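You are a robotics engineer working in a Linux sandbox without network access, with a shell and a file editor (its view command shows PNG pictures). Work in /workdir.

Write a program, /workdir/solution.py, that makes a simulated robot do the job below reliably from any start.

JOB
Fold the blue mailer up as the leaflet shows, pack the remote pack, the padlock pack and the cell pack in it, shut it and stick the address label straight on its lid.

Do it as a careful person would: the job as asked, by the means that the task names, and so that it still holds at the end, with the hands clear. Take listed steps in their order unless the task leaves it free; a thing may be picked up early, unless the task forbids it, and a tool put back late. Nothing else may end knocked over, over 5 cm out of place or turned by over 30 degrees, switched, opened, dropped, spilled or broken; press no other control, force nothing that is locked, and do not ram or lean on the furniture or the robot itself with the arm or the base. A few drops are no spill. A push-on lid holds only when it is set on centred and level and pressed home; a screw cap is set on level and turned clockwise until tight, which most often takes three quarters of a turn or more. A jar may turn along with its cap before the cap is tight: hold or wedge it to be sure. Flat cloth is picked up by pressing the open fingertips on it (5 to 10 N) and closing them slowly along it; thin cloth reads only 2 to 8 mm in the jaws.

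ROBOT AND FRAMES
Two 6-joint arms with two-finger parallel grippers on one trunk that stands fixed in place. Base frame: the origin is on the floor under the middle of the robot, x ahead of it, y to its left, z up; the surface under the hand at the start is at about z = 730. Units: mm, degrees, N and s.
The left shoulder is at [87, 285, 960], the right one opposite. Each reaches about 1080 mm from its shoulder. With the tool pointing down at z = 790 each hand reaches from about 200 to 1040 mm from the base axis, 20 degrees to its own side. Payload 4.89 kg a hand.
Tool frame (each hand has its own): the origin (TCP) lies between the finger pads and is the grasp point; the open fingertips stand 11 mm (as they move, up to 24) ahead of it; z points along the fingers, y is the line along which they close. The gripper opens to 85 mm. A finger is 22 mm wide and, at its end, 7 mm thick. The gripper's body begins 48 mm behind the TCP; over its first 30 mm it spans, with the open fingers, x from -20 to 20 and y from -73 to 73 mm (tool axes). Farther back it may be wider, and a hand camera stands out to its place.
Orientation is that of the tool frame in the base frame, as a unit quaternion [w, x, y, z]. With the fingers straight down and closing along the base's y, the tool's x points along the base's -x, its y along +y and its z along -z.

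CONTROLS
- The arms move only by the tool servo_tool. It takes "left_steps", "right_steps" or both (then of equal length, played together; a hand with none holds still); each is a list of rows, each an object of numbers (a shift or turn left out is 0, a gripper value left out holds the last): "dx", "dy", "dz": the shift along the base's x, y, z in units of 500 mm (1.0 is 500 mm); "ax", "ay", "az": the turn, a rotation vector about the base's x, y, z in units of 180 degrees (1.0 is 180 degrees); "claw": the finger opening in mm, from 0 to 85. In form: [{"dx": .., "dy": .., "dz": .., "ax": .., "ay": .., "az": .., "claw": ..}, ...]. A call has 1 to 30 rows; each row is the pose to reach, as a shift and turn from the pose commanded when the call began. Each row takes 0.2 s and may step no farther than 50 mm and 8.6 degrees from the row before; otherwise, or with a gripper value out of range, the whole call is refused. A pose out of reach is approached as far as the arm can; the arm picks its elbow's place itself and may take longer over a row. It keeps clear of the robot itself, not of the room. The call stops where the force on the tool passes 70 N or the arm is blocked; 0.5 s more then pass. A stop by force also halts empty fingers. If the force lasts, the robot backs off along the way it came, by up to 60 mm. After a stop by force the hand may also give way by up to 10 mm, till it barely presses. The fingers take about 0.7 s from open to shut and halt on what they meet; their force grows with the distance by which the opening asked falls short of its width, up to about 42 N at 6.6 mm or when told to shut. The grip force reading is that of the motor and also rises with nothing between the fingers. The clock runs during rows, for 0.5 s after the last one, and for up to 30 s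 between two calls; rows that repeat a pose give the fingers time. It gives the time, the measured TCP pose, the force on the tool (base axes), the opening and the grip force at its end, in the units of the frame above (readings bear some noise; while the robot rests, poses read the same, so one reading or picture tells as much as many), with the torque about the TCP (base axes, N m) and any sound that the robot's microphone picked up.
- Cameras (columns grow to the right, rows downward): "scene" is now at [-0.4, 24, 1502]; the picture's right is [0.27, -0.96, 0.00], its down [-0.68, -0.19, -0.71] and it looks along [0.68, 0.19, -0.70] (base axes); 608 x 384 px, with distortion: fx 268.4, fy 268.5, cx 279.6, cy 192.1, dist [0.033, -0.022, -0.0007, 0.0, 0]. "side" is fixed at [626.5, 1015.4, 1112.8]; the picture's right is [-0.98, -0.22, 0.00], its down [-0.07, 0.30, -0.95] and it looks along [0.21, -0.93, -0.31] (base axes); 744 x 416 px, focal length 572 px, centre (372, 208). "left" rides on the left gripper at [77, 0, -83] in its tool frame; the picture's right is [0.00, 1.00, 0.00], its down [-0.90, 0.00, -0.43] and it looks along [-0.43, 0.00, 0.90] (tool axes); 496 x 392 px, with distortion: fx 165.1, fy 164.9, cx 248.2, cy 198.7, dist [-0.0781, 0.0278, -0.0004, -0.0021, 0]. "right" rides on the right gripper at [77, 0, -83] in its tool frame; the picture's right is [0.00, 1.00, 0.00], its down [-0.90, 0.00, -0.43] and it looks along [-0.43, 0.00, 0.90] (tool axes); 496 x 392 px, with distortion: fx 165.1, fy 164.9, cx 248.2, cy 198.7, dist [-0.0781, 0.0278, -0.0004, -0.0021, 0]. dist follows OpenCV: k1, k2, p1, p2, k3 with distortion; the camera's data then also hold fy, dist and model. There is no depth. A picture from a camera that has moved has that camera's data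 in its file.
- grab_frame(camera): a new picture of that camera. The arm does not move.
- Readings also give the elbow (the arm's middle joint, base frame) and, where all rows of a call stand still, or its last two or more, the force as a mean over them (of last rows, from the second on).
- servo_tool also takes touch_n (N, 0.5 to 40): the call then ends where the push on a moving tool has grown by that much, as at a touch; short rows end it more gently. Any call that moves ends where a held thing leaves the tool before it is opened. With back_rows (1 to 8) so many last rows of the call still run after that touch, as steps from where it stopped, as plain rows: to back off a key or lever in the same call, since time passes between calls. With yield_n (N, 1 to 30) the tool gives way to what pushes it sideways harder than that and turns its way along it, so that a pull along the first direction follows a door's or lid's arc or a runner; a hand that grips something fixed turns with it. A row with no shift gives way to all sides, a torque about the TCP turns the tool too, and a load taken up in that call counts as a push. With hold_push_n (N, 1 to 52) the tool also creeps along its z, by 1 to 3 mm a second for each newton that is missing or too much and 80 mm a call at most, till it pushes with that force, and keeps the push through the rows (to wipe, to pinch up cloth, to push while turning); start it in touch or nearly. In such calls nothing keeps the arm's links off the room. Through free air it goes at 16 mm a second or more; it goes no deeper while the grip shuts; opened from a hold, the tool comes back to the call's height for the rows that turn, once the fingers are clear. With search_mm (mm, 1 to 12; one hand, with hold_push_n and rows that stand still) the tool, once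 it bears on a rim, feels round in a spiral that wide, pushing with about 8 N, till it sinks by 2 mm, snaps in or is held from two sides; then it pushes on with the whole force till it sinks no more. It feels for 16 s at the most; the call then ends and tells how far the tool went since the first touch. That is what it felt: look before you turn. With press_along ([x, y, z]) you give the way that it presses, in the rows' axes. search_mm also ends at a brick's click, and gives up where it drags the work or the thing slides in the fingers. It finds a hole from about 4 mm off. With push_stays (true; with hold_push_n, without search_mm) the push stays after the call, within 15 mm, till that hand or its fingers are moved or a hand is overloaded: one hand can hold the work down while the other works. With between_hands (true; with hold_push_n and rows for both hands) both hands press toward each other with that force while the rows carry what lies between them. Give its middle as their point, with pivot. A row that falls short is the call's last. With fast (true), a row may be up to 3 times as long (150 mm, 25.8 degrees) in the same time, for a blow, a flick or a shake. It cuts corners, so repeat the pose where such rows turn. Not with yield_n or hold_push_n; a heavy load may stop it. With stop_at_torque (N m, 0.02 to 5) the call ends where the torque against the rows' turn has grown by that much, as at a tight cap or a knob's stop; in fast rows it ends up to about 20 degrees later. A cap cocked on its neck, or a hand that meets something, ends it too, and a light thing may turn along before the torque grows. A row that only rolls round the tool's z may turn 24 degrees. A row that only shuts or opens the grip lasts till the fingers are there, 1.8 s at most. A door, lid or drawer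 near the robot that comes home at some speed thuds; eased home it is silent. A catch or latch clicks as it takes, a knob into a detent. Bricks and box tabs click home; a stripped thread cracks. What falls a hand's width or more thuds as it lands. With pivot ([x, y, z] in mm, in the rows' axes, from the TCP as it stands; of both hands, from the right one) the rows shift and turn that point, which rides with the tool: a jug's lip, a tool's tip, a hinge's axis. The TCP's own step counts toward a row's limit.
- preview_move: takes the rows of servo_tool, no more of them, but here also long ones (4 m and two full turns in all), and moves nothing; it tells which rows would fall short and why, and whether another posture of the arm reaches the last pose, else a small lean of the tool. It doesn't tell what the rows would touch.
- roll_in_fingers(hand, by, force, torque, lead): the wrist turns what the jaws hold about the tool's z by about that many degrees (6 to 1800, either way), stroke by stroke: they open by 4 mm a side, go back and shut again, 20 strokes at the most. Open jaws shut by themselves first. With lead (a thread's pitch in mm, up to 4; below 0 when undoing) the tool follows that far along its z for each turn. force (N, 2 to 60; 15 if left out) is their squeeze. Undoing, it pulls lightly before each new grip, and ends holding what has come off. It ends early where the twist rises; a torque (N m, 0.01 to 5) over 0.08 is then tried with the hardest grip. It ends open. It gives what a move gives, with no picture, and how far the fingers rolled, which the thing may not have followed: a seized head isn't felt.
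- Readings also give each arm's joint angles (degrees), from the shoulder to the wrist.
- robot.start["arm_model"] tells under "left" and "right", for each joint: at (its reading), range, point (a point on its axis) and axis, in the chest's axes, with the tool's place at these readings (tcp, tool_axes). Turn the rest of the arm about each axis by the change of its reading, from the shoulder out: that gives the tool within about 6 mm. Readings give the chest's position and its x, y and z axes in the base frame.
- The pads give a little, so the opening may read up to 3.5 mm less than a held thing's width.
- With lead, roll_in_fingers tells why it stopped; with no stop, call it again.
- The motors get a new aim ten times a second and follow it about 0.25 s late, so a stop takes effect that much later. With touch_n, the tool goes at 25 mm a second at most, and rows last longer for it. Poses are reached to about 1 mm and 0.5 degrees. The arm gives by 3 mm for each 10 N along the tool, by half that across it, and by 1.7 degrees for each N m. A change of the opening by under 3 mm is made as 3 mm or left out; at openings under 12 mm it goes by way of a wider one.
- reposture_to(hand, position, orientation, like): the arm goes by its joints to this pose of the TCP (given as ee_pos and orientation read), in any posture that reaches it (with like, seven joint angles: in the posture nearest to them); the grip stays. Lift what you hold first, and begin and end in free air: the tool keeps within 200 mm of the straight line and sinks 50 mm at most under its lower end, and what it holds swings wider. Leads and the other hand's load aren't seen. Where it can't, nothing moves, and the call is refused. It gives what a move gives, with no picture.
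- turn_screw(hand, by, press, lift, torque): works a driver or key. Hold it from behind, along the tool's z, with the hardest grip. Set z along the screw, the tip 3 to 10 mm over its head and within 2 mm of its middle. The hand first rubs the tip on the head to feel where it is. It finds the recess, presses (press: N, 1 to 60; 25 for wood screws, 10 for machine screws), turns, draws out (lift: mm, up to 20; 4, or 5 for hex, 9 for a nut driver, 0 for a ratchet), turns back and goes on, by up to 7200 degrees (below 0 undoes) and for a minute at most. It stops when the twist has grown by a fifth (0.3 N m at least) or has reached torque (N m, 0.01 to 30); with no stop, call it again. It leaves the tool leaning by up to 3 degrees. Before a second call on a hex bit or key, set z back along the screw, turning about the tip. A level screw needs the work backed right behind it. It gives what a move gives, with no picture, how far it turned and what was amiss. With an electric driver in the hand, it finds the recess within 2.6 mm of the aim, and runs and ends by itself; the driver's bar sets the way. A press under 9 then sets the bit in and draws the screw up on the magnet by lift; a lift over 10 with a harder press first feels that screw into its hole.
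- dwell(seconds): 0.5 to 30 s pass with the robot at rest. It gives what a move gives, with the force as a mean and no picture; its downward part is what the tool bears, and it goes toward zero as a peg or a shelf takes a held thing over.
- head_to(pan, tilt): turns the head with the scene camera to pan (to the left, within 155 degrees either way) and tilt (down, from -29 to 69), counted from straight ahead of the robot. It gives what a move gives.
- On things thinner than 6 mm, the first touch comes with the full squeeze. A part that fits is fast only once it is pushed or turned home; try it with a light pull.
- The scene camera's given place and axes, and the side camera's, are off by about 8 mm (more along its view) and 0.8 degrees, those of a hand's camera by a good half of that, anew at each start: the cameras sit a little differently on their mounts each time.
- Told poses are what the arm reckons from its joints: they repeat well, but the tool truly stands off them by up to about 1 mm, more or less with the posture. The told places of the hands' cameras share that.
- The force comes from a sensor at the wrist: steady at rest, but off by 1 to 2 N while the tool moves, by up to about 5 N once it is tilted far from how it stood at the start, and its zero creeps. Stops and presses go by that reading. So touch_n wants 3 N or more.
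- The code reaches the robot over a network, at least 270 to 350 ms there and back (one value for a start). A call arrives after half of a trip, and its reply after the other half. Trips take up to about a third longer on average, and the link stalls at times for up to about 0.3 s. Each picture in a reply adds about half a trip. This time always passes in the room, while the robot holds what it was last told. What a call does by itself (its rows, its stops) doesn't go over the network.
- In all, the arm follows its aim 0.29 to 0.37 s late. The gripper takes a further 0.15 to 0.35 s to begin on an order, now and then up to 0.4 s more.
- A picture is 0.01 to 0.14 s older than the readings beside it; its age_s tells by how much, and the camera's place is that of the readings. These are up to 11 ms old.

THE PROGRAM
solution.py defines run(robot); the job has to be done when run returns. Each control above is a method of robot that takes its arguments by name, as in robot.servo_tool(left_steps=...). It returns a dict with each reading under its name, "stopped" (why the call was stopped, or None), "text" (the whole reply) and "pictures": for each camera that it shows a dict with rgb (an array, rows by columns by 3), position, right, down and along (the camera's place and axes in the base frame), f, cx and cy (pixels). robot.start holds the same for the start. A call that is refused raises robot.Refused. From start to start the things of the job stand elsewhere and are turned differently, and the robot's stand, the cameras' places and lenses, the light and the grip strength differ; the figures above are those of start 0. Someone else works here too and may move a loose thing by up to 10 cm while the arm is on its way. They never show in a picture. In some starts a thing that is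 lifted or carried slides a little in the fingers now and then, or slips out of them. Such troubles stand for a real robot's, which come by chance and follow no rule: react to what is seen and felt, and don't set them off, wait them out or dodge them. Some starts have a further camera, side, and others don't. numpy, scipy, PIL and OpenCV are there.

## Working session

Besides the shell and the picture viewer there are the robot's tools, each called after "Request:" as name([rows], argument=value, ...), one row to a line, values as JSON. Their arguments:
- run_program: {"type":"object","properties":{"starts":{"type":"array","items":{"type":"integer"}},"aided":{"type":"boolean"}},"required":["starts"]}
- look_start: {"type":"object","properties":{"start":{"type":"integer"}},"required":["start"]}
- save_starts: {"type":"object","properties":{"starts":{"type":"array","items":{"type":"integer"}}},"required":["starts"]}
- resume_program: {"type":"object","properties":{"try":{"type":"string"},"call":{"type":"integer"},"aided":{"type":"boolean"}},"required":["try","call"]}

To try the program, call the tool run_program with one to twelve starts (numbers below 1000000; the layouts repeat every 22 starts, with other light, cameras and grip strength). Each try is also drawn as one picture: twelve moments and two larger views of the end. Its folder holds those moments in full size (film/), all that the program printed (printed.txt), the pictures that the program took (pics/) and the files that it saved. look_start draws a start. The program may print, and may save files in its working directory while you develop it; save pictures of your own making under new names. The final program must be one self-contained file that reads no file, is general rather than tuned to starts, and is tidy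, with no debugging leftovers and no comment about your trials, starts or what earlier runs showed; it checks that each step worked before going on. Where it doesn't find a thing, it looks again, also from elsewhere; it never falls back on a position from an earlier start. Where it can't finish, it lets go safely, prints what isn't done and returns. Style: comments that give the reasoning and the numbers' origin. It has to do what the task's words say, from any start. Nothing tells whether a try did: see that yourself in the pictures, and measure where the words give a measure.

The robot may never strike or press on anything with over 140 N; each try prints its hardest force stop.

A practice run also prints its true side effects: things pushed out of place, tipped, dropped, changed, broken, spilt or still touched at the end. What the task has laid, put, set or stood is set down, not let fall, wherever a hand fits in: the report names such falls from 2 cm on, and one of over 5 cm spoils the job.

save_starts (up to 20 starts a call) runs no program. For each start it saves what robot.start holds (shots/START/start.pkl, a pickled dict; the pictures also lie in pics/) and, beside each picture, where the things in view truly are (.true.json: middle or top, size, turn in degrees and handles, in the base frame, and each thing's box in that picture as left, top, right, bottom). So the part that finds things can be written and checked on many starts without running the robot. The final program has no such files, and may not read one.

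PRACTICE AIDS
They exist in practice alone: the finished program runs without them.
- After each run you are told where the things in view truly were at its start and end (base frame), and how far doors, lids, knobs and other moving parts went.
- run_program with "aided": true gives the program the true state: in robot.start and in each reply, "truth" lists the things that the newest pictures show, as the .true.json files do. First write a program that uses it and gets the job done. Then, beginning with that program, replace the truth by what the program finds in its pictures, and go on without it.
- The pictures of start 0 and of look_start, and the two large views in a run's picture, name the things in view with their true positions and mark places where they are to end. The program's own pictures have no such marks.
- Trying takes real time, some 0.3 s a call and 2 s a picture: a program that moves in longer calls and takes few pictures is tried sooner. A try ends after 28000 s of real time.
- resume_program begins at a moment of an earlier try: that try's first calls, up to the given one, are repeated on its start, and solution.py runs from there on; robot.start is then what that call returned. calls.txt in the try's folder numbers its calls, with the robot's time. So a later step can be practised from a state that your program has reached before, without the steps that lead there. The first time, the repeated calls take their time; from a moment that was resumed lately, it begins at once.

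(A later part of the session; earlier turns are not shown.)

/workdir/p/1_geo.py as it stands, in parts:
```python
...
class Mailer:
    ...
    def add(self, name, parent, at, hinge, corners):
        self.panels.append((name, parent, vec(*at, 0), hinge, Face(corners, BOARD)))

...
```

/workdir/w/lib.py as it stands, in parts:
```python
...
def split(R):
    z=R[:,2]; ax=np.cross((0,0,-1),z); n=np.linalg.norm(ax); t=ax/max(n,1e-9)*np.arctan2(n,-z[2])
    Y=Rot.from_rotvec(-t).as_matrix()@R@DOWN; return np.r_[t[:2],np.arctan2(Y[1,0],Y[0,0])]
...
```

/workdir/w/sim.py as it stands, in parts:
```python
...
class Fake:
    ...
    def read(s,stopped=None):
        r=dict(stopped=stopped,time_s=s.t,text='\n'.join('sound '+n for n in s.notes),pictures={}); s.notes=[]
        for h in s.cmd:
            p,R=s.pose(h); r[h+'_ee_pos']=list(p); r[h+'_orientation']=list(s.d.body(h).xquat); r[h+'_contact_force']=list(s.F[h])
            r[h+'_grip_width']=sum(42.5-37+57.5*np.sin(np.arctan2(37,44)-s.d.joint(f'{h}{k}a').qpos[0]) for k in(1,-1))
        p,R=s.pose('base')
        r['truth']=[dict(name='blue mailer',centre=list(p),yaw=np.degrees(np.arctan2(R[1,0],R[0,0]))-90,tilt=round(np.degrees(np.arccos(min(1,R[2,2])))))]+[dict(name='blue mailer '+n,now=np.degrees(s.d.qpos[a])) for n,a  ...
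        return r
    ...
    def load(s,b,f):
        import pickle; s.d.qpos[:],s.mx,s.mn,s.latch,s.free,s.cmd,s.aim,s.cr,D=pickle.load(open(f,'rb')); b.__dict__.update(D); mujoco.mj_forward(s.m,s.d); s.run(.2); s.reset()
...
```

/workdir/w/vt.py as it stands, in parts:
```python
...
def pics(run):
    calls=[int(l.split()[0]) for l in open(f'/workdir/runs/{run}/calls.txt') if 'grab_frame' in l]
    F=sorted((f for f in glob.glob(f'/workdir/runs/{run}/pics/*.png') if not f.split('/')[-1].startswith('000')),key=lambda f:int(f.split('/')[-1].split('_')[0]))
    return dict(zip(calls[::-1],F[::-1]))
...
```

```bash
cd /workdir; cat p/3_motion.py
```

```text
# ---------------------------------------------------------------- moving

def tip_ahead(opening):
    """How far the fingertips' ends stand ahead of the TCP: they swing on a 57.5 mm link, from 11 mm when
    open to 24 mm when shut."""
    return np.sqrt(57.5 ** 2 - (opening / 2 - 5.5) ** 2) - 33


class Frame:
    """A thing's frame. Moves are written for a left side; with side=RIGHT they come out mirrored."""

    def __init__(self, state, side=LEFT):
        self.R, self.p = placed(state)
        self.flip = np.eye(3) if side == LEFT else MIRROR

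    def tip(self, place, R, opening, at=(0, 0, 0)):
        """The pose (TCP, orientation, opening) that puts the point `at` at this place; `at` counts in
        tool axes from the middle between the fingertips' ends."""
        R = self.R @ self.flip @ R @ self.flip
        at = self.flip @ vec(*at) + vec(0, 0, tip_ahead(opening))
        return self.p + self.R @ self.flip @ vec(*place) - R @ at, R, opening

    def local(self, points):
        return (points - self.p) @ self.R @ self.flip

    def state(self, u, v, yaw=0):
        """The state of a thing that lies at this place in the frame."""
        x, y, _ = self.p + self.R @ self.flip @ vec(u, v, 0)
        return dict(x=x, y=y, yaw=bearing(self.R[:, 0]) + yaw)


ROOM = Frame(dict(x=0, y=0, yaw=0))     # base axes, with heights counted from the table


def apart(a, b):
    """How far two states differ, in mm at 100 mm from their middle."""
    return np.hypot(a['x'] - b['x'], a['y'] - b['y']) + 100 * abs(np.radians(wrap(a['yaw'] - b['yaw'])))


def sliding(a, b, n=6, share=1.0):
    """n states along a straight slide from a on, for this share of the way to b."""
    return [{**a, **{k: a[k] + (b[k] - a[k]) * f for k in ('x', 'y', 'yaw')}} for f in np.linspace(0, share, n)]


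def span(first, last, pitch):
    """Even steps from first to last, both included, at most `pitch` apart."""
    return np.linspace(first, last, int(np.ceil(abs(last - first) / pitch)) + 1)


def hand_points(pose):
    """Points on the outside of a hand: fingers, their links, the body and the camera."""
    p, R, opening = pose
    half, ends = opening / 2, tip_ahead(opening)
    edge = ((11, half + 7, ends), (11, half + 7, ends - 18), (14, half + 31, ends - 37), (14, 63 + half / 4, -65),
            (30, 30, -80), (35, 35, -180))
    edge = np.vstack([np.linspace(a, b, 4) for a, b in zip(edge, edge[1:])])
    camera = list(product((55, 80, 103), (-21, 0, 21), (-75, -100)))
    return np.vstack([edge * (k, j, 1) for k, j in product((1, -1), (1, 0, -1))] + [camera]) @ R.T + p


def lean_and_turn(R):
    """An orientation as a lean from straight down and a turn about the fingers. Going evenly in these
    keeps the hand from sagging between two poses and its last joint from winding up."""
    axis = np.cross((0, 0, -1), R[:, 2])
    lean = axis / max(np.linalg.norm(axis), 1e-9) * np.arctan2(np.linalg.norm(axis), -R[2, 2])
    rest = Rotation.from_rotvec(-lean).as_matrix() @ R @ DOWN
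    return np.r_[lean[:2], np.arctan2(rest[1, 0], rest[0, 0])]


def orientation(e):
    return Rotation.from_rotvec((e[0], e[1], 0)).as_matrix() @ rz(np.degrees(e[2])) @ DOWN


def angle_between(Ra, Rb):
    return np.degrees(np.arccos(np.clip((np.trace(Ra @ Rb.T) - 1) / 2, -1, 1)))


def between(a, b, n):
    """n poses that lead from pose a to pose b."""
    ea, eb = lean_and_turn(a[1]), lean_and_turn(b[1])
    return [(a[0] + (b[0] - a[0]) * f, orientation(ea + (eb - ea) * f), b[2]) for f in np.arange(1, n + 1) / n]


def rows_needed(a, b, step, turn):
    way = [a] + between(a, b, 8)
    angle = 8 * max(angle_between(p[1], q[1]) for p, q in zip(way, way[1:]))
    return int(max(1, np.ceil(np.linalg.norm(b[0] - a[0]) / step), np.ceil(angle / turn)))


def as_row(pose, origin):
    shift = (pose[0] - origin[0]) / 500
    turn = Rotation.from_matrix(pose[1] @ origin[1].T).as_rotvec() / np.pi
    return dict(zip(('dx', 'dy', 'dz', 'ax', 'ay', 'az', 'claw'), map(float, (*shift, *turn, pose[2]))))


class Arms:
    """The two hands, moved through absolute poses."""

    def __init__(self, robot):
        self.robot, self.reply, self.clicks = robot, robot.start, 0
        self.aim = {hand: (*self.measured(hand), float(np.clip(self.width(hand), 0, 85))) for hand in NAME}
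        self.mounts = {'left': np.zeros(6), 'right': np.zeros(6), 'scene': np.zeros(6)}

    def measured(self, hand):
        w, x, y, z = self.reply[NAME[hand] + '_orientation']
        return vec(*self.reply[NAME[hand] + '_ee_pos']), Rotation.from_quat([x, y, z, w]).as_matrix()

    def width(self, hand):
        return self.reply[NAME[hand] + '_grip_width']

    def force(self, hand):
        return vec(*self.reply[NAME[hand] + '_contact_force'])

    def tip(self, hand):
        p, R = self.measured(hand)
        return p + R[:, 2] * tip_ahead(np.clip(self.width(hand), 0, 85))

    def note(self, reply):
        self.reply = reply
        self.clicks += 'click' in reply['text']

    def resync(self, hands):
        for hand in hands:
            self.aim[hand] = (*self.measured(hand), self.aim[hand][2])

    def move(self, hand, way, other=None, step=45, turn=8, wait=0, loaded=False, **options):
        """Lead a hand through a pose or a list of poses, and the other hand with it if given. A row lasts
        0.2 s and goes at most `step` mm and `turn` degrees; the last pose is held for `wait` more rows.
        Returns whether an asked-for touch ended the move."""
        ways = {h: [w] if isinstance(w, tuple) else list(w) for h, w in ((hand, way), (-hand, other)) if w}
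        rows = {h: [self.aim[h]] for h in ways}
        for k in range(max(map(len, ways.values()))):
            goal = {h: w[min(k, len(w) - 1)] for h, w in ways.items()}
            n = max(rows_needed(rows[h][-1], goal[h], step, turn) for h in ways)
            for h in ways:
                rows[h] += between(rows[h][-1], goal[h], n)
        rows = {h: r[1:] + r[-1:] * wait for h, r in rows.items()}
        while rows[hand]:
            steps = {NAME[h] + '_steps': [as_row(pose, self.aim[h]) for pose in r[:30]] for h, r in rows.items()}
            self.note(self.robot.servo_tool(**steps, **options))
            done, stopped = len(rows[hand][:30]), self.reply['stopped']
            if stopped:
                done = min(done, int((re.findall(r'row (\d+)', stopped) or [done])[0]))
            for h in rows:
                self.aim[h] = rows[h][done - 1]
            if 'out of reach' in self.reply['text']:
                self.resync(NAME if stopped else rows)
                raise Trouble('a pose was out of reach')
            if 'hold_push_n' in options:
                self.resync(rows)
            if not stopped:
                rows = {h: r[done:] for h, r in rows.items()}
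                continue
            self.resync(NAME)       # a stop puts both hands' aims where they stand
            if 'left the tool' not in stopped:
                if 'touch_n' in options:
                    return True
                raise Trouble(stopped)
            if loaded:
                raise Trouble(f'something slipped out of the {NAME[hand]} hand')
            # Board that bends away between the jaws also counts as having left them; the steps judge that
            # by the opening and by eye. So go on, from where the hands are.
            rows = {h: between(self.aim[h], r[done - 1], 2) + r[done:] for h, r in rows.items()}
        return False

    def reaches(self, hand, poses):
        """Whether the hand could go through these poses, turning to the first the way that `move` would."""
        rows = [as_row(pose, self.aim[hand]) for pose in between(self.aim[hand], poses[0], 3) + poses[1:]]
        return 'fall short' not in self.robot.preview_move(**{NAME[hand] + '_steps': rows})['text']

    def lift_off(self, hand, pose):
        """End a press. The arm gave under it, so only in free air does it show where the robot aims the hand."""
        self.move(hand, pose, wait=2)
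        self.resync([hand])

    def grip(self, hand, opening, wait=2):
        """Change only the opening."""
        self.move(hand, (*self.aim[hand][:2], opening), wait=wait)

    def dwell(self, seconds):
        self.note(self.robot.dwell(seconds=seconds))

    def view(self, hand):
        camera = NAME.get(hand, 'scene')
        return View(camera, self.robot.grab_frame(camera=camera)['pictures'][camera], self.mounts[camera])
```

```bash
cd /workdir; cat w/dev.py; cat w/fl; ls runs | tail -14; for s in 29 24 28 34; do grep -n "^== " runs/038_start$s/log.txt | tail -5; done
```

```text
# ======== DEV ONLY
import sys as _sys, os as _os, pickle as _pk, traceback as _tb
FINE=()
_SH={'left':'L','right':'R','front':'f','back':'b','ear':'E','wall':'','outer':'O','inner':'I','top':'T','lid':'lid','wing':'W','flap':''}
def _log(s): open('log.txt','a').write(s.replace('-0,','0,').replace('-0)','0)')+'\n')
def _V(v): return '('+','.join(f'{x:.0f}' for x in v)+')'
def _key(n):
    w=n.split()[2:]; s={'left':LEFT,'right':RIGHT}.get(w[0])
    if s is None: return w[0]
    w=' '.join(w[1:]); return ({'outer wall':'outer','inner wall':'inner','wall top':'strip','lid wing':'wing'}.get(w,w),s)
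def _ks(k): return k if isinstance(k,str) else 'LR'[k[1]<0]+''.join(x[0] for x in k[0].split())
class _Spy:
    def __init__(s,robot):
        s.r=robot; s.start=robot.start; s.Refused=robot.Refused; s.n=0; s.T={}; s.A={}; s.upd(robot.start); s.old={}; s.job=None; s.last=robot.start
    def upd(s,r):
        if 'truth' in r: s.fresh={_key(t['name']) for t in r['truth'] if 'now' in t and t['name'].startswith('blue')}
        for t in r.get('truth',[]):
            if 'now' in t:
                if t['name'].startswith('blue'): s.A[_key(t['name'])]=t['now']
            else: s.T[t['name']]=t
    def box(s):
        m=s.T.get('blue mailer')
        return m and dict(x=m['centre'][0],y=m['centre'][1],yaw=wrap(m['yaw']+90))
    def where(s):
        f=_sys._getframe(2); out=[]
        while f:
            if type(f.f_locals.get('self')).__name__ in('Scene','Folding','Packing','Labelling'): out.append(f'{f.f_code.co_name}{f.f_lineno-f.f_code.co_firstlineno}')
            f=f.f_back
        return out[0] if out else ''
    def __getattr__(s,name):
        def call(**kw):
            r=getattr(s.r,name)(**kw); s.n+=1; s.upd(r)
            if name=='grab_frame': s.pic=s.n
            if name in('grab_frame','preview_move'): return r
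            s.last=r; b=s.job and (s.job[0].box); F=Frame(dict(x=b['x'],y=b['y'],yaw=b['yaw'])) if b else ROOM; o=f'#{s.n} {s.where()}'
            for h in NAME:
                w,x,y,z=r[NAME[h]+'_orientation']; W=r[NAME[h]+'_grip_width']; f=vec(*r[NAME[h]+'_contact_force'])
                tip=vec(*r[NAME[h]+'_ee_pos'])+Rotation.from_quat([x,y,z,w]).as_matrix()[:,2]*tip_ahead(np.clip(W,0,85))
                if NAME[h]+'_steps' in kw: o+=f" {'LR'[h<0]}{_V(F.local(tip))}w{W:.0f}"
                if np.linalg.norm(f)>4.5: o+=f" F{'LR'[h<0]}{_V(f@F.R)}"
            if r.get('stopped'): o+=' STOP:'+re.sub(r'stopped |; the commanded.*|\(\w+ hand\)','',r['stopped'])[:70]
            for l in r['text'].split('\n'):
                if any(k in l for k in('sound','heard','short','click','reach')): o+=' |'+l[:150]
            now={_ks(k):v for k,v in s.A.items()}; m=s.T.get('blue mailer')
            if m:
                now['M']=np.r_[F.local(vec(*m['centre'])),wrap(m['yaw']+90-bearing(F.R[:,0])),m['tilt']]
                for n,k in(('remote pack','rem'),('padlock pack','pad'),('cell pack','cell'),('address label','lab')):
                    t=s.T.get(n)
                    if t: now[k]=np.r_[t['centre'],t['yaw'],t['tilt']]
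                if np.max(np.abs(v-s.old.get(k,0*v)))>=(.3 if k in FINE else 2):
                    s.old[k]=v
                    if k in('rem','pad','cell','lab'): v=np.r_[F.local(v[:3]),wrap(v[3]+90-bearing(F.R[:,0]),180),v[4]]
                    o+=f' {k}={v:.{int(k in FINE)}f}' if np.isscalar(v) else f' {k}{_V(v)}'
            if hasattr(type(s.r),'report'): o+=s.r.report()
            _log(o); return r
        return call
_measure=Scene.measure
def _spy_measure(state,view,shade,loose):
    got,share=_measure(state,view,shade,loose); b=SPY.box()
    if getattr(SPY,'seen',0)!=SPY.pic: _pk.dump((state,view.camera,view.mount.copy(),loose,b and {**b,**SPY.A}),open(f'look{SPY.pic:03d}.pk','wb'))
    o=f'  look#{SPY.pic}{"b"*(getattr(SPY,"seen",0)==SPY.pic)} {share:.2f}'; SPY.seen=SPY.pic
    if b:
        o+=f" err({got['x']-b['x']:.1f},{got['y']-b['y']:.1f},{got['yaw']-b['yaw']:.1f})"+''.join(f' {_ks(k)}={got[k]:.0f}/{SPY.A.get(k,-999):.0f}'+'?'*(k not in SPY.fresh) for k in loose)
        if CHEAT and (share<.4 or apart(got,b)>6): got={**got,**b}; share=.9; o+=' CHEAT'
    else: o+=f" ({got['x']:.1f},{got['y']:.1f},{got['yaw']:.1f})"+''.join(f' {_ks(k)}={got[k]:.0f}' for k in loose)
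    _log(o); return got,share
Scene.measure=staticmethod(_spy_measure)
_locate=Table.locate
def _spy_locate(self,block,colour,views,state,radius):
    got,sure=_locate(self,block,colour,views,state,radius)
    if _sys._getframe(1).f_code.co_name!='find' or type(_sys._getframe(1).f_locals['self']).__name__!='Table':
        n='address label' if block is LABEL else next(k for k,v in PACKS.items() if v[0] is block); t=SPY.T.get(n); o=f'  see#{SPY.pic} {n[:3]} {sure:.2f}'
        if t:
            b=dict(x=t['centre'][0],y=t['centre'][1],yaw=wrap(t['yaw']+90,180)); e=(got['x']-b['x'],got['y']-b['y'],wrap(got['yaw']-b['yaw'],180)); o+=' err(%.1f,%.1f,%.1f)'%e
            _pk.dump((n,state,views[0].camera,views[0].mount.copy(),radius,b),open(f'see{SPY.pic:03d}.pk','wb'))
            if CHEAT and (sure<.5 or np.abs(e).max()>5): got={**got,**b}; sure=1; o+=' CHEAT'
        _log(o)
    return got,sure
Table.locate=_spy_locate
_plan=plan
def plan(*job):
    if RESUME:
        D,SPY.n,SPY.T,SPY.A=_pk.load(open(RESUME[0],'rb'))
        job[0].arms.mounts.update(D.pop()); aim=D.pop(); job[0].arms.aim=aim
        for o,d in zip(job,D):
            if 'table' in d and d['table']: t=Table.__new__(Table); t.__dict__.update(d['table']); t.frame=Frame(t.frame); d['table']=t
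            o.__dict__.update(d)
    SPY.job=job; out=[]
    if globals().get('CUSTOM'):
        SPY.n=globals().get('CALL',SPY.n); SPY.upd(SPY.start); job[0].arms.resync(NAME)
        def custom():
            try: CUSTOM(*job)
            except Exception as e: _log('EXC '+repr(e)+' @ '+' < '.join(f'{f.name}:{f.lineno}' for f in _tb.extract_tb(e.__traceback__)[:0:-1][:4]))
            job[0].let_go=lambda:None
        return [('custom',custom)]
    for k,(what,step) in enumerate(_plan(*job)):
        def logged(k=k,what=what,step=step):
            D=[{a:b for a,b in o.__dict__.items() if a not in('scene','arms','folding')} for o in job]
            if D[0]['table']: t=D[0]['table']; D[0]['table']={**t.__dict__,'frame':dict(x=t.frame.p[0],y=t.frame.p[1],yaw=t.yaw)}
            try: _os.path.exists(f'state{k}.pk') or _pk.dump((D+[job[0].arms.aim,job[0].arms.mounts],SPY.n,SPY.T,SPY.A),open(f'state{k}.pk','wb'))
            except Exception as e: _log(f'no state: {e}')
            _log(f"== {k} {what} after call {SPY.n} t={SPY.last['time_s']:.0f}")
            try: step()
            except Exception as e: _log('EXC '+repr(e)+' @ '+' < '.join(f'{f.name}:{f.lineno}' for f in _tb.extract_tb(e.__traceback__)[:0:-1][:4])); raise
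        if (not RESUME or k>=RESUME[1]) and k<=UPTO: out.append((what,logged))
    return out
_run=run
def run(robot):
    global SPY
    SPY=_Spy(robot); _run(SPY); _log(f"== end call {SPY.n} t={SPY.last['time_s']:.0f}")
#!/bin/bash
sed -E 's/ [LR][IOT]=(89|90|91)//g; s/ [LR][bf]E=(88|89|90|91)//g; s/ [bf]=(89|90|91) / /g; s/ [bf]=(89|90|91) / /g; s/[LR](outer|inner|front)wall~[LR]pad:[0-9]+//g; s/the force on the tool changed.*asked[^M]*/touch /' | cut -c1-220
036_start8
037_start3
038_start22
038_start23
038_start24
038_start28
038_start29
038_start31
038_start32
038_start33
038_start34
038_start37
038_start38
038_start39
368:== 10 lay the label on the lid after call 392 t=801
394:== 10 lay the label on the lid after call 419 t=864
422:== 10 lay the label on the lid after call 447 t=927
450:== 10 lay the label on the lid after call 475 t=990
473:== end call 496 t=1035
364:== 10 lay the label on the lid after call 391 t=812
380:== 10 lay the label on the lid after call 406 t=842
396:== 10 lay the label on the lid after call 421 t=872
412:== 10 lay the label on the lid after call 436 t=904
428:== end call 451 t=934
357:== 10 lay the label on the lid after call 394 t=793
375:== 10 lay the label on the lid after call 410 t=829
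393:== 10 lay the label on the lid after call 426 t=865
411:== 10 lay the label on the lid after call 442 t=900
429:== end call 458 t=938
367:== 10 lay the label on the lid after call 425 t=819
385:== 10 lay the label on the lid after call 441 t=853
403:== 10 lay the label on the lid after call 457 t=888
421:== 10 lay the label on the lid after call 473 t=923
439:== end call 489 t=958
```

```bash
cd /workdir; cat p/4_scene.py; python - <<'E'
import json,glob
f=sorted(glob.glob('shots/*/pics/*scene*.true.json'))
print(len(f))
d=json.load(open(f[0]))
for t in (d if isinstance(d,list) else d.get('things',d)):
    s=json.dumps(t)
    if 'label' in s.lower() or 'feeder' in s.lower(): print(s[:900])
E
```

```text
# ---------------------------------------------------------------- the scene

REST = {LEFT: ROOM.tip((620, 480, 260), DOWN, 85), RIGHT: ROOM.tip((580, -450, 260), DOWN, 85)}


def standby(frame, rise=0):
    """A hand's place beside and above the mailer, with all of it in view. It is well in front of the front wall:
    seen edge-on, that wall's brown cut edge would pass for the outline."""
    return frame.tip((-55 - rise / 3, 185 + rise / 2, 205 + rise), rx(-35) @ ry(-20) @ DOWN, 85)


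def in_front(frame, rise=0):
    """A closer view of the shut mailer, square to its front and its lid."""
    return frame.tip((-10, 10, 145 + rise), ry(-12) @ DOWN, 85)


class Scene:
    """What is known of the table and the things on it, and the looks that keep it up to date."""

    def __init__(self, arms):
        self.arms = arms
        self.table = self.box = self.home = None    # home: where the mailer is worked on
        self.packs = {}                             # the states of those that lie on the table

    def frame(self, side=LEFT):
        return Frame(self.box, side)

    def view_from(self, hand, pose):
        self.arms.move(hand, pose)
        return self.arms.view(hand)

    def survey(self):
        """Find the blank, the table's edge, the packs and all else that lies about."""
        arms = self.arms
        arms.move(RIGHT, REST[RIGHT])
        self.find_blank()
        # Seen with the hand turned three ways, the blank tells how each camera sits on its mount.
        blank = Frame({**self.box, 'yaw': 0})
        left = [self.view_from(LEFT, blank.tip((*(45 * heading(turn) + (30, 0)), height), rz(turn) @ DOWN, 85))
                for turn, height in ((-70, 230), (0, 160), (70, 230))]
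        far_left = self.view_from(LEFT, ROOM.tip((780, 450, 260), ry(-15) @ DOWN, 85))
        arms.move(LEFT, REST[LEFT])
        right = [self.view_from(RIGHT, ROOM.tip(place, rx(12) @ rz(turn) @ DOWN, 85))
                 for place, turn in (((760, 40, 220), 70), ((780, 20, 200), 0), ((760, 40, 220), -70))]
        views, free = left + right, dict(x=20, y=20, yaw=10)
        shades = [blueness(view) for view in views]
        self.box, _ = fit(MAILER, self.box, views, shades, free, reaches=(12, 8))
        self.box, share = fit(MAILER, self.box, views, shades, free, [arms.mounts['left'], arms.mounts['right']],
                              reaches=(8, 5, 4, 3, 2, 2))
        if share < .7:
            raise Trouble('the pictures of the blank disagree')
        views += [far_left] + self.views_of_packs()
        self.table = Table(views, self.box)
        for name in PACKS:
            self.find_pack(name, views)
        self.table.map(views, [(MAILER, self.box)] + [(PACKS[name][0], state) for name, state in self.packs.items()])

    def find_blank(self):
        arms = self.arms
        views = [View(camera, arms.robot.start['pictures'][camera], arms.mounts[camera]) for camera in ('scene', 'left')]
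        for x, y in ((760, 230), (760, 230), (760, 0), (760, 430)):      # what both hands reach, then beside it
            views = views or [self.view_from(LEFT, ROOM.tip((x - 60, y, 300), DOWN, 85))]
            state, contrast = search(MAILER, dict(x=x, y=y, yaw=0), views, [blueness(view) for view in views], 200,
                                     range(-48, 49, 6))
            if contrast > .45 and (self.box is None or len(views) == 1):
                self.box = state
                return
            views = None
        raise Trouble('the blue mailer was not found')

    def views_of_packs(self, shift=0):
        """The right hand's views of the far and the near part of the table beside the mailer."""
        return [self.view_from(RIGHT, ROOM.tip((x, y + shift, 230), lean @ DOWN, 85))
                for x, y, lean in ((890, -40, ry(-15) @ rx(10)), (720, -220, np.eye(3)))]

    def find_pack(self, name, views=None):
        """Search the whole table for a pack, in these views or new ones, then from elsewhere."""
        for shift in (0, -80, 40):
            state, sure = self.table.find(*PACKS[name], views or self.views_of_packs(shift))
            if sure > .5:
                self.packs[name] = state
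                return
            views = None
        raise Trouble(f'the {name} was not found')

    def let_go(self):
        """Open each hand a little, draw it back along its fingers and lead it out sideways to its rest."""
        arms = self.arms
        for hand in NAME:
            p, R = arms.measured(hand)
            opening = max(arms.aim[hand][2], min(arms.width(hand) + 20, 85))
            way = [(p - 70 * R[:, 2], R, opening)] if p[2] < TABLE + 200 else []
            if self.box and way:
                frame = self.frame(hand)
                _, v, w = frame.local(way[0][0])
                way.append((way[0][0] + frame.R @ (0, hand * max(200 - v, 0), max(170 - w, 0)), R, opening))
            arms.resync([hand])
            for pose in [(p, R, opening)] + way + [REST[hand]]:
                with suppress(Trouble, arms.robot.Refused):     # each later leg is still worth trying
                    arms.move(hand, pose, step=25, wait=2)

    def look(self, hand, *loose, station=standby):
        """Measure the mailer's place and the angles of the creases named. Returns the view."""
        rise = 0
        for _ in range(5):
            view = self.view_from(hand, station(self.frame(hand), rise))
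            shade = blueness(view)
            # Someone may have moved it, and a wrong place still fits in part: so always search as well.
            found, _ = search(MAILER, self.box, [view], [shade], 130 + rise, range(-36, 37, 6))
            guesses = [self.box] + ([found] if apart(found, self.box) > 6 else [])
            state, share = max((self.measure(guess, view, shade, loose) for guess in guesses), key=lambda t: t[1])
            if share < .4:
                rise = min(rise + 40, 120)
                continue
            moved, self.box = apart(state, self.box), state
            if moved < 40:      # else the hand goes to its new station and looks again
                return view
        raise Trouble('the mailer does not look as it should')

    @staticmethod
    def measure(known, view, shade, loose):
        """The known state with the place and the loose creases as this view shows them, and how well that fits."""
        # The raised lid is a long lever: held rigid, two degrees in its creases would pull the place 5 mm off.
        spread = {**dict(x=10, y=10, yaw=5), **{k: 2 for k in ('back', 'lid') if k in known}, **dict.fromkeys(loose, 6)}
        state = known
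        for reaches in ((8, 5, 3), (4, 3, 2, 2)):
            for crease in loose:
                angles = state[crease] + np.arange(-136, 137, 4)
                angles = angles[(angles > (-40 if crease == 'lid' else -5)) & (angles < 96)]
                state = gauge(state, view, shade, crease, angles)
            state, share = fit(MAILER, state, [view], [shade], spread, reaches=reaches)
        return {**known, **{k: state[k] for k in ('x', 'y', 'yaw', *loose)}}, share
22
{"name": "address label", "centre": [851.0, 463.0, 806.0], "size": [89.0, 44.0, 0.0], "yaw": -62.0, "tilt": 0, "foot_top_z": [805.0, 806.0], "box": [231, 150, 246, 159]}
```

```bash
cd /workdir; for s in 29 28 24; do echo "--- $s"; awk '/^== 10/{n++} n>=1 && n<=2' runs/038_start$s/log.txt | w/fl | head -42; done
```

```text
--- 29
== 10 lay the label on the lid after call 377 t=763
#378 lay4 L(-67,265,260)w85 M(-1,2,1,0,0)
#379 view_from1 L(92,235,260)w85
#381 view_from1 L(216,301,140)w85
  see#382 add 1.00 err(0.0,0.9,0.4)
#383 take3 L(206,305,80)w30
#384 take4 L(230,297,76)w30
#385 take5 L(229,297,74)w4 FL(-5,1,1)
#386 take6 L(230,296,130)w0 STOP:in row 10 : the held thing left the tool lab(214,300,76,-19,0)
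EXC Trouble('something slipped out of the left hand') @ move:652 < take:1713 < lay:1757
#387 let_go14 L(230,296,130)w20
#388 let_go14 L(176,315,170)w20
#389 let_go14 L(176,315,170)w20
#390 let_go14 L(-68,264,260)w85
#391 let_go14 R(-51,-186,205)w85
#392 let_go14 R(-107,-665,260)w85
== 10 lay the label on the lid after call 392 t=801
#393 lay4 L(-68,264,260)w85
#394 view_from1 L(93,234,260)w85
#396 view_from1 L(185,309,140)w85
  see#397 add 1.00 err(-0.5,1.0,0.2)
#398 take3 L(175,314,80)w30
#399 take4 L(200,305,77)w30
#400 take5 L(199,306,74)w4
#401 take6 L(202,304,124)w0 FL(4,-2,-12) lab(219,298,117,-18,23)
#402 view_from1 R(-10,-11,146)w85 STOP:in row 15 : the held thing left the tool lab(179,312,76,-19,0)
#403 view_from1 R(-10,-10,146)w85 STOP:in row 1 : the held thing left the tool
#404 view_from1 R(-11,-10,144)w85
  look#405 0.76 err(0.7,0.3,-0.2)
#406 lay10 R(-56,-184,204)w85
#407 hold_over7 L(-5,0,101)w0
#408 view_from1 R(54,11,154)w85
#410 view_from1 R(80,11,155)w85
EXC Trouble('the label does not show in the left hand') @ hold_over:1734 < lay:1764
#412 let_go14 L(-5,0,101)w20
#413 let_go14 L(-63,0,141)w20
#414 let_go14 L(-63,200,156)w20
#415 let_go14 L(-68,262,260)w85
#416 let_go14 R(80,11,155)w85
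#417 let_go14 R(80,-13,220)w85
#418 let_go14 R(80,-196,221)w85
#419 let_go14 R(-104,-668,260)w85
--- 28
== 10 lay the label on the lid after call 375 t=748
#376 lay4 L(-65,264,261)w85 M(-1,1,1,0,0)
#377 view_from1 L(94,232,260)w85
#379 view_from1 L(219,328,140)w85
  see#380 add 1.00 err(0.7,1.3,0.3)
#381 take3 L(210,335,80)w30 FL(0,3,6)
#382 take4 L(233,321,76)w30 FL(0,4,6)
#383 take5 L(232,322,74)w4 FL(-5,5,6)
#384 take6 L(234,319,124)w1 FL(3,1,-7) lab(248,310,117,-30,23)
#385 view_from1 FL(0,1,-5) R(-10,-10,144)w85 lab(248,310,119,-31,25)
  look#386 0.85 err(1.8,-0.2,0.3)
#387 lay10 R(-55,-185,205)w85
#388 hold_over7 L(119,168,130)w0 FL(1,3,5) STOP:in row 11 : the held thing left the tool lab(143,202,76,32,0)
EXC Trouble('something slipped out of the left hand') @ move:652 < hold_over:1722 < lay:1764
#389 let_go14 L(119,168,130)w20 FL(0,3,5)
#390 let_go14 L(66,184,173)w20 FL(0,3,5)
#391 let_go14 L(65,195,172)w20 FL(1,3,5)
#392 let_go14 L(-67,263,260)w85
#393 let_go14 R(-55,-185,205)w85
#394 let_go14 R(-111,-666,260)w85
== 10 lay the label on the lid after call 394 t=793
#395 lay4 L(-67,263,260)w85
#396 view_from1 R(-9,-10,145)w85
  look#397 0.89 err(1.7,-0.5,0.4)
  see#397 add 0.00 err(-110.5,-216.2,-31.8)
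#398 view_from1 L(93,232,261)w85
#400 view_from1 L(118,187,140)w85
  see#401 add 1.00 err(-1.1,0.4,0.5)
#402 take3 L(96,173,129)w30 |left hand out of reach, approached as far as the arm can: row 10 (row 10: the arm would meet the other arm; short by 4.0 mm and 7.0 degrees)
EXC Trouble('a pose was out of reach') @ move:640 < take:1710 < lay:1757
#403 let_go14 L(94,172,131)w50
#404 let_go14 L(94,172,131)w50 |left hand out of reach, approached as far as the arm can: row 1 (row 1: the arm would meet the other arm; short by 23.0 mm and 0.0 degrees)
#405 let_go14 L(52,208,181)w50
#406 let_go14 L(-67,264,260)w85
#407 let_go14 R(-10,-10,145)w85
#408 let_go14 R(-25,-10,214)w85
#409 let_go14 R(-25,-200,213)w85
#410 let_go14 R(-113,-665,260)w85
--- 24
== 10 lay the label on the lid after call 376 t=775
#377 lay4 L(-60,265,260)w85 M(-1,1,1,-1,0)
#378 view_from1 L(99,233,259)w85
#380 view_from1 L(216,218,140)w85
  see#381 add 1.00 err(-3.0,-0.5,-0.1)
#382 take3 L(204,215,80)w30
#383 take4 L(229,223,77)w30
#384 take5 L(228,223,74)w2
#385 take6 L(230,223,109)w0 STOP:in row 7 : the held thing left the tool lab(244,228,76,17,0)
EXC Trouble('something slipped out of the left hand') @ move:652 < take:1713 < lay:1757
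#386 let_go14 L(230,223,109)w20
#387 let_go14 L(175,206,149)w20
#388 let_go14 L(175,206,156)w20
#389 let_go14 L(-60,266,260)w85
#390 let_go14 R(-49,-185,204)w85
#391 let_go14 R(-111,-664,260)w85
== 10 lay the label on the lid after call 391 t=812
#392 lay4 L(-60,266,260)w85
#393 view_from1 L(99,233,260)w85
#395 view_from1 L(215,219,140)w85
  see#396 add 1.00 err(-2.6,-0.5,-0.2)
#397 take3 L(203,216,80)w30
#398 take4 L(228,224,76)w30
#399 take5 L(227,224,74)w2
#400 take6 L(228,224,118)w0 STOP:in row 9 : the held thing left the tool lab(235,226,76,16,0)
EXC Trouble('something slipped out of the left hand') @ move:652 < take:1713 < lay:1757
#401 let_go14 L(228,224,118)w20
#402 let_go14 L(173,207,158)w20
#403 let_go14 L(173,207,158)w20
#404 let_go14 L(-60,265,260)w85
#405 let_go14 R(-111,-664,260)w85
#406 let_go14 R(-111,-664,260)w85
```

```bash
cd /workdir; for s in 22 23 31 32 33 37 38 39; do echo "--- $s"; awk '/^== 10/{n++} n>=1' runs/038_start$s/log.txt | grep -E "take[4-9]|see|hold_over[0-9] " | w/fl | head -14; done; python - <<'E'
import json,glob
for s in (0,2,6,7,12):
  f=glob.glob(f'shots/{s}/pics/*.true.json')
  seen=set()
  for g in f:
    d=json.load(open(g))
    for t in d:
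      if ('label' in t['name'].lower() or 'feed' in t['name'].lower() or 'dispens' in t['name'].lower()) and t['name'] not in seen:
        seen.add(t['name']); print(s,json.dumps(t)[:400])
E
```

```text
--- 22
  see#406 add 1.00 err(1.0,0.1,0.2)
#408 take4 L(155,243,76)w30
#409 take5 L(154,242,74)w4 FL(-4,1,2)
#410 take6 L(155,242,130)w0 STOP:in row 10 : the held thing left the tool lab(139,236,76,28,0)
  see#421 add 0.97 err(0.3,-0.5,0.0)
#423 take4 L(127,229,77)w30
#424 take5 L(125,228,74)w4 FL(-6,2,3)
#425 take6 L(127,228,131)w0 STOP:in row 10 : the held thing left the tool lab(111,221,75,29,0)
  see#436 add 0.99 err(0.2,-0.8,-0.1)
#438 take4 L(99,213,76)w30
#439 take5 L(98,213,73)w4 FL(-5,1,3)
#440 take6 L(100,213,130)w0 lab(112,221,120,29,33)
#444 hold_over7 L(-5,0,100)w0 lab(10,1,89,0,35)
  see#458 add 0.84 err(0.4,-0.9,0.2)
--- 23
  see#392 add 1.00 err(-2.6,0.1,0.5)
#394 take4 L(243,241,76)w30
#395 take5 L(242,241,74)w2 FL(-6,0,0)
#396 take6 L(243,241,131)w0 lab(257,243,120,12,34)
#400 hold_over7 L(-6,0,101)w0 lab(9,-2,91,0,35)
  see#414 add 1.00 err(-3.2,1.3,0.4)
  see#416 add 1.00 err(-3.1,1.3,0.4)
  see#438 add 1.00 err(-2.7,0.9,0.4)
--- 31
  see#488 add 1.00 err(-2.6,0.9,0.7)
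#490 take4 L(147,263,77)w30
#491 take5 L(146,263,74)w2 FL(-5,3,0)
#492 take6 L(148,263,113)w0 STOP:in row 8 : the held thing left the tool lab(159,262,76,-1,0)
  see#503 add 1.00 err(-2.2,0.6,0.4)
#505 take4 L(143,263,77)w30
#506 take5 L(141,263,73)w2 FL(-5,4,1)
#507 take6 L(143,263,130)w0 lab(157,262,119,-1,34)
#511 hold_over7 L(-6,0,101)w0 lab(9,-1,90,0,35)
  see#525 add 0.75 err(-1.4,1.2,-0.4)
  see#527 add 0.69 err(-1.5,1.2,-0.4)
  see#549 add 1.00 err(-0.1,0.9,-0.5)
--- 32
  see#410 add 1.00 err(0.9,0.7,0.2)
#412 take4 L(134,269,76)w30 FR(3,2,2)
#413 take5 L(133,269,73)w4 FL(-5,1,0) FR(3,2,2)
#414 take6 L(134,269,130)w0 lab(146,269,121,4,35)
#418 hold_over7 L(-6,0,101)w0 lab(6,0,92,-1,35)
  see#432 add 0.92 err(-0.9,0.8,0.9)
  see#434 add 1.00 err(-0.6,0.8,0.7)
  see#456 add 1.00 err(-1.1,1.2,0.5)
--- 33
  see#378 add 1.00 err(-1.5,-0.0,-0.0)
#380 take4 L(195,329,76)w30
#381 take5 L(194,329,74)w3
#382 take6 L(195,329,130)w0 lab(209,326,120,-13,35)
#386 hold_over7 L(-5,0,101)w0 FL(1,3,4) lab(8,1,91,0,35)
  see#400 add 0.97 err(-2.4,-0.4,-0.4)
  see#402 add 0.99 err(-2.3,-0.5,-0.4)
  see#424 add 0.96 err(-2.5,-0.9,-0.4)
--- 37
  see#452 add 1.00 err(-1.0,0.6,0.3)
#454 take4 L(125,305,77)w30
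#455 take5 L(124,305,74)w3
#456 take6 L(125,305,130)w0 STOP:in row 10 : the held thing left the tool lab(109,304,76,7,0)
  see#467 add 1.00 err(-0.5,0.6,-0.1)
#469 take4 L(95,303,76)w30
#470 take5 L(94,303,74)w4
#471 take6 L(95,303,130)w0 lab(109,305,119,7,34)
#475 hold_over7 L(-5,0,101)w0 FL(5,0,0) lab(8,-1,90,1,35)
  see#489 add 1.00 err(-1.3,-0.5,-0.2)
  see#491 add 1.00 err(-1.3,-0.6,-0.2)
  see#513 add 1.00 err(-0.9,-1.0,-0.2)
--- 38
  see#438 add 1.00 err(0.9,-1.2,-0.1)
#440 take4 L(198,332,77)w30
#441 take5 L(197,332,74)w4 FL(-5,0,4)
#442 take6 L(198,332,130)w0 lab(210,334,121,12,35)
#446 hold_over7 L(-6,0,101)w0 lab(6,1,91,0,35)
  see#460 add 1.00 err(-1.0,0.3,0.1)
  see#462 add 1.00 err(-1.0,0.2,0.2)
  see#484 add 1.00 err(-1.0,0.3,-0.0)
--- 39
  see#410 add 1.00 err(-1.0,1.3,-0.5)
#412 take4 L(179,325,77)w30
#413 take5 L(178,325,74)w4 FL(-4,1,3)
#414 take6 L(179,325,130)w0 lab(191,323,120,-3,35)
#418 hold_over7 L(-5,0,101)w0 lab(7,-2,91,0,35)
  see#432 add 1.00 err(-0.2,0.9,-0.6)
  see#434 add 1.00 err(-0.2,0.8,-0.6)
  see#456 add 0.94 err(0.0,1.4,-0.5)Traceback (most recent call last):
  File "<stdin>", line 8, in <module>
TypeError: string indices must be integers, not 'str'
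```

```bash
cd /workdir; python - <<'E'
import json,glob
for s in (0,2,6,7,12):
  f=glob.glob(f'shots/{s}/pics/*.true.json')
  seen=set()
  for g in f:
    d=json.load(open(g))
    if isinstance(d,dict):
        if s==0 and not seen: print({k:(v if k!='things' else '...') for k,v in d.items()})
        d=d['things']
    for t in d:
      if ('label' in t['name'].lower() or 'feed' in t['name'].lower() or 'dispens' in t['name'].lower()) and t['name'] not in seen:
        seen.add(t['name']); print(s,json.dumps(t)[:400])
E
ls runs/038_start29 | head -30; ls runs/038_start29/pics | tail -30; cat w/v5.py; sed -n 383,390p runs/038_start29/calls.txt | cut -c1-400
```

```text
{'time_s': 0.0, 'things': '...'}
0 {"name": "address label", "centre": [851.0, 463.0, 806.0], "size": [89.0, 44.0, 0.0], "yaw": -62.0, "tilt": 0, "foot_top_z": [805.0, 806.0], "box": [261, 286, 308, 326]}
2 {"name": "address label", "centre": [926.0, 446.0, 806.0], "size": [89.0, 44.0, 0.0], "yaw": -72.0, "tilt": 0, "foot_top_z": [805.0, 806.0], "box": [146, 297, 202, 338]}
6 {"name": "address label", "centre": [929.0, 530.0, 806.0], "size": [89.0, 44.0, 0.0], "yaw": -122.0, "tilt": 0, "foot_top_z": [805.0, 806.0], "box": [400, 184, 430, 194]}
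7 {"name": "address label", "centre": [931.0, 506.0, 806.0], "size": [89.0, 44.0, 0.0], "yaw": -110.0, "tilt": 0, "foot_top_z": [805.0, 806.0], "box": [336, 178, 367, 190]}
12 {"name": "address label", "centre": [922.0, 485.0, 806.0], "size": [89.0, 44.0, 0.0], "yaw": -66.0, "tilt": 0, "foot_top_z": [805.0, 806.0], "box": [213, 283, 257, 325]}
calls.txt
film
film.png
log.txt
look106.pk
look116.pk
look126.pk
look138.pk
look149.pk
look155.pk
look157.pk
look162.pk
look170.pk
look177.pk
look210.pk
look212.pk
look217.pk
look225.pk
look252.pk
look254.pk
look264.pk
look280.pk
look290.pk
look306.pk
look316.pk
look326.pk
look337.pk
look345.pk
look349.pk
look360.pk
478_left.json
478_left.png
480_left.json
480_left.png
486_right.json
486_right.png
492_right.json
492_right.png
494_right.json
494_right.png
505_right.json
505_right.png
507_left.json
507_left.png
510_left.json
510_left.png
517_right.json
517_right.png
521_right.json
521_right.png
523_right.json
523_right.png
535_right.json
535_right.png
537_left.json
537_left.png
539_left.json
539_left.png
545_right.json
545_right.png
exec(open('/workdir/w/vt.py').read())
I=[]
for a in sys.argv[1:]:
    r,n=a.split(':'); 
    f=pics(r)[int(n)] if n.isdigit() else sorted(glob.glob(f'/workdir/runs/{r}/film/*'))[int(n[1:])]
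    im=cv2.imread(f); im=cv2.resize(im,None,fx=480/im.shape[0],fy=480/im.shape[0],interpolation=cv2.INTER_CUBIC); cv2.putText(im,a,(5,20),0,.6,(0,255,0),2); I.append(im)
sheet(I,2 if len(I)<=4 else 3)
383 775.6 s servo_tool
384 777.3 s servo_tool
385 779.9 s servo_tool
386 783.2 s servo_tool
387 785.4 s servo_tool
388 787.4 s servo_tool
389 789.0 s servo_tool
390 793.6 s servo_tool
```

```bash
cd /workdir; python - <<'E'
exec(open('/workdir/w/vt.py').read())
P=pics('038_start29'); print([ (k,v.split('/')[-1]) for k,v in P.items() if k>375])
ims=[cv2.imread(P[k]) for k in (380,382)]
s=cv2.imread('start0/pics/000_side.png'); print(s.shape)
out=[cv2.resize(i,None,fx=2,fy=2,interpolation=cv2.INTER_CUBIC) for i in ims]
cv2.imwrite('w/m.jpg',np.hstack(out))
E
ls shots/0/pics shots/2/pics; ls start0 start0/pics
```

```text
[(488, '545_right.png'), (482, '539_left.png'), (480, '537_left.png'), (478, '535_right.png'), (467, '523_right.png'), (465, '521_right.png'), (461, '517_right.png'), (454, '510_left.png'), (452, '507_left.png'), (450, '505_right.png'), (439, '494_right.png'), (437, '492_right.png'), (432, '486_right.png'), (426, '480_left.png'), (424, '478_left.png'), (422, '476_right.png'), (411, '464_right.png'), (409, '462_right.png'), (405, '458_right.png'), (397, '450_left.png'), (395, '448_left.png'), (382, '434_left.png'), (380, '432_left.png'), (377, '429_left.png')]
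(416, 744, 3)
shots/0/pics:
000_left.json
000_left.png
000_left.true.json
000_right.json
000_right.png
000_right.true.json
000_scene.json
000_scene.png
000_scene.true.json
000_side.json
000_side.png
000_side.true.json

shots/2/pics:
000_left.json
000_left.png
000_left.true.json
000_right.json
000_right.png
000_right.true.json
000_scene.json
000_scene.png
000_scene.true.json
000_side.json
000_side.png
000_side.true.json
start0:
pics

start0/pics:
000_left.json
000_left.png
000_right.json
000_right.png
000_scene.json
000_scene.png
000_side.json
000_side.png
```

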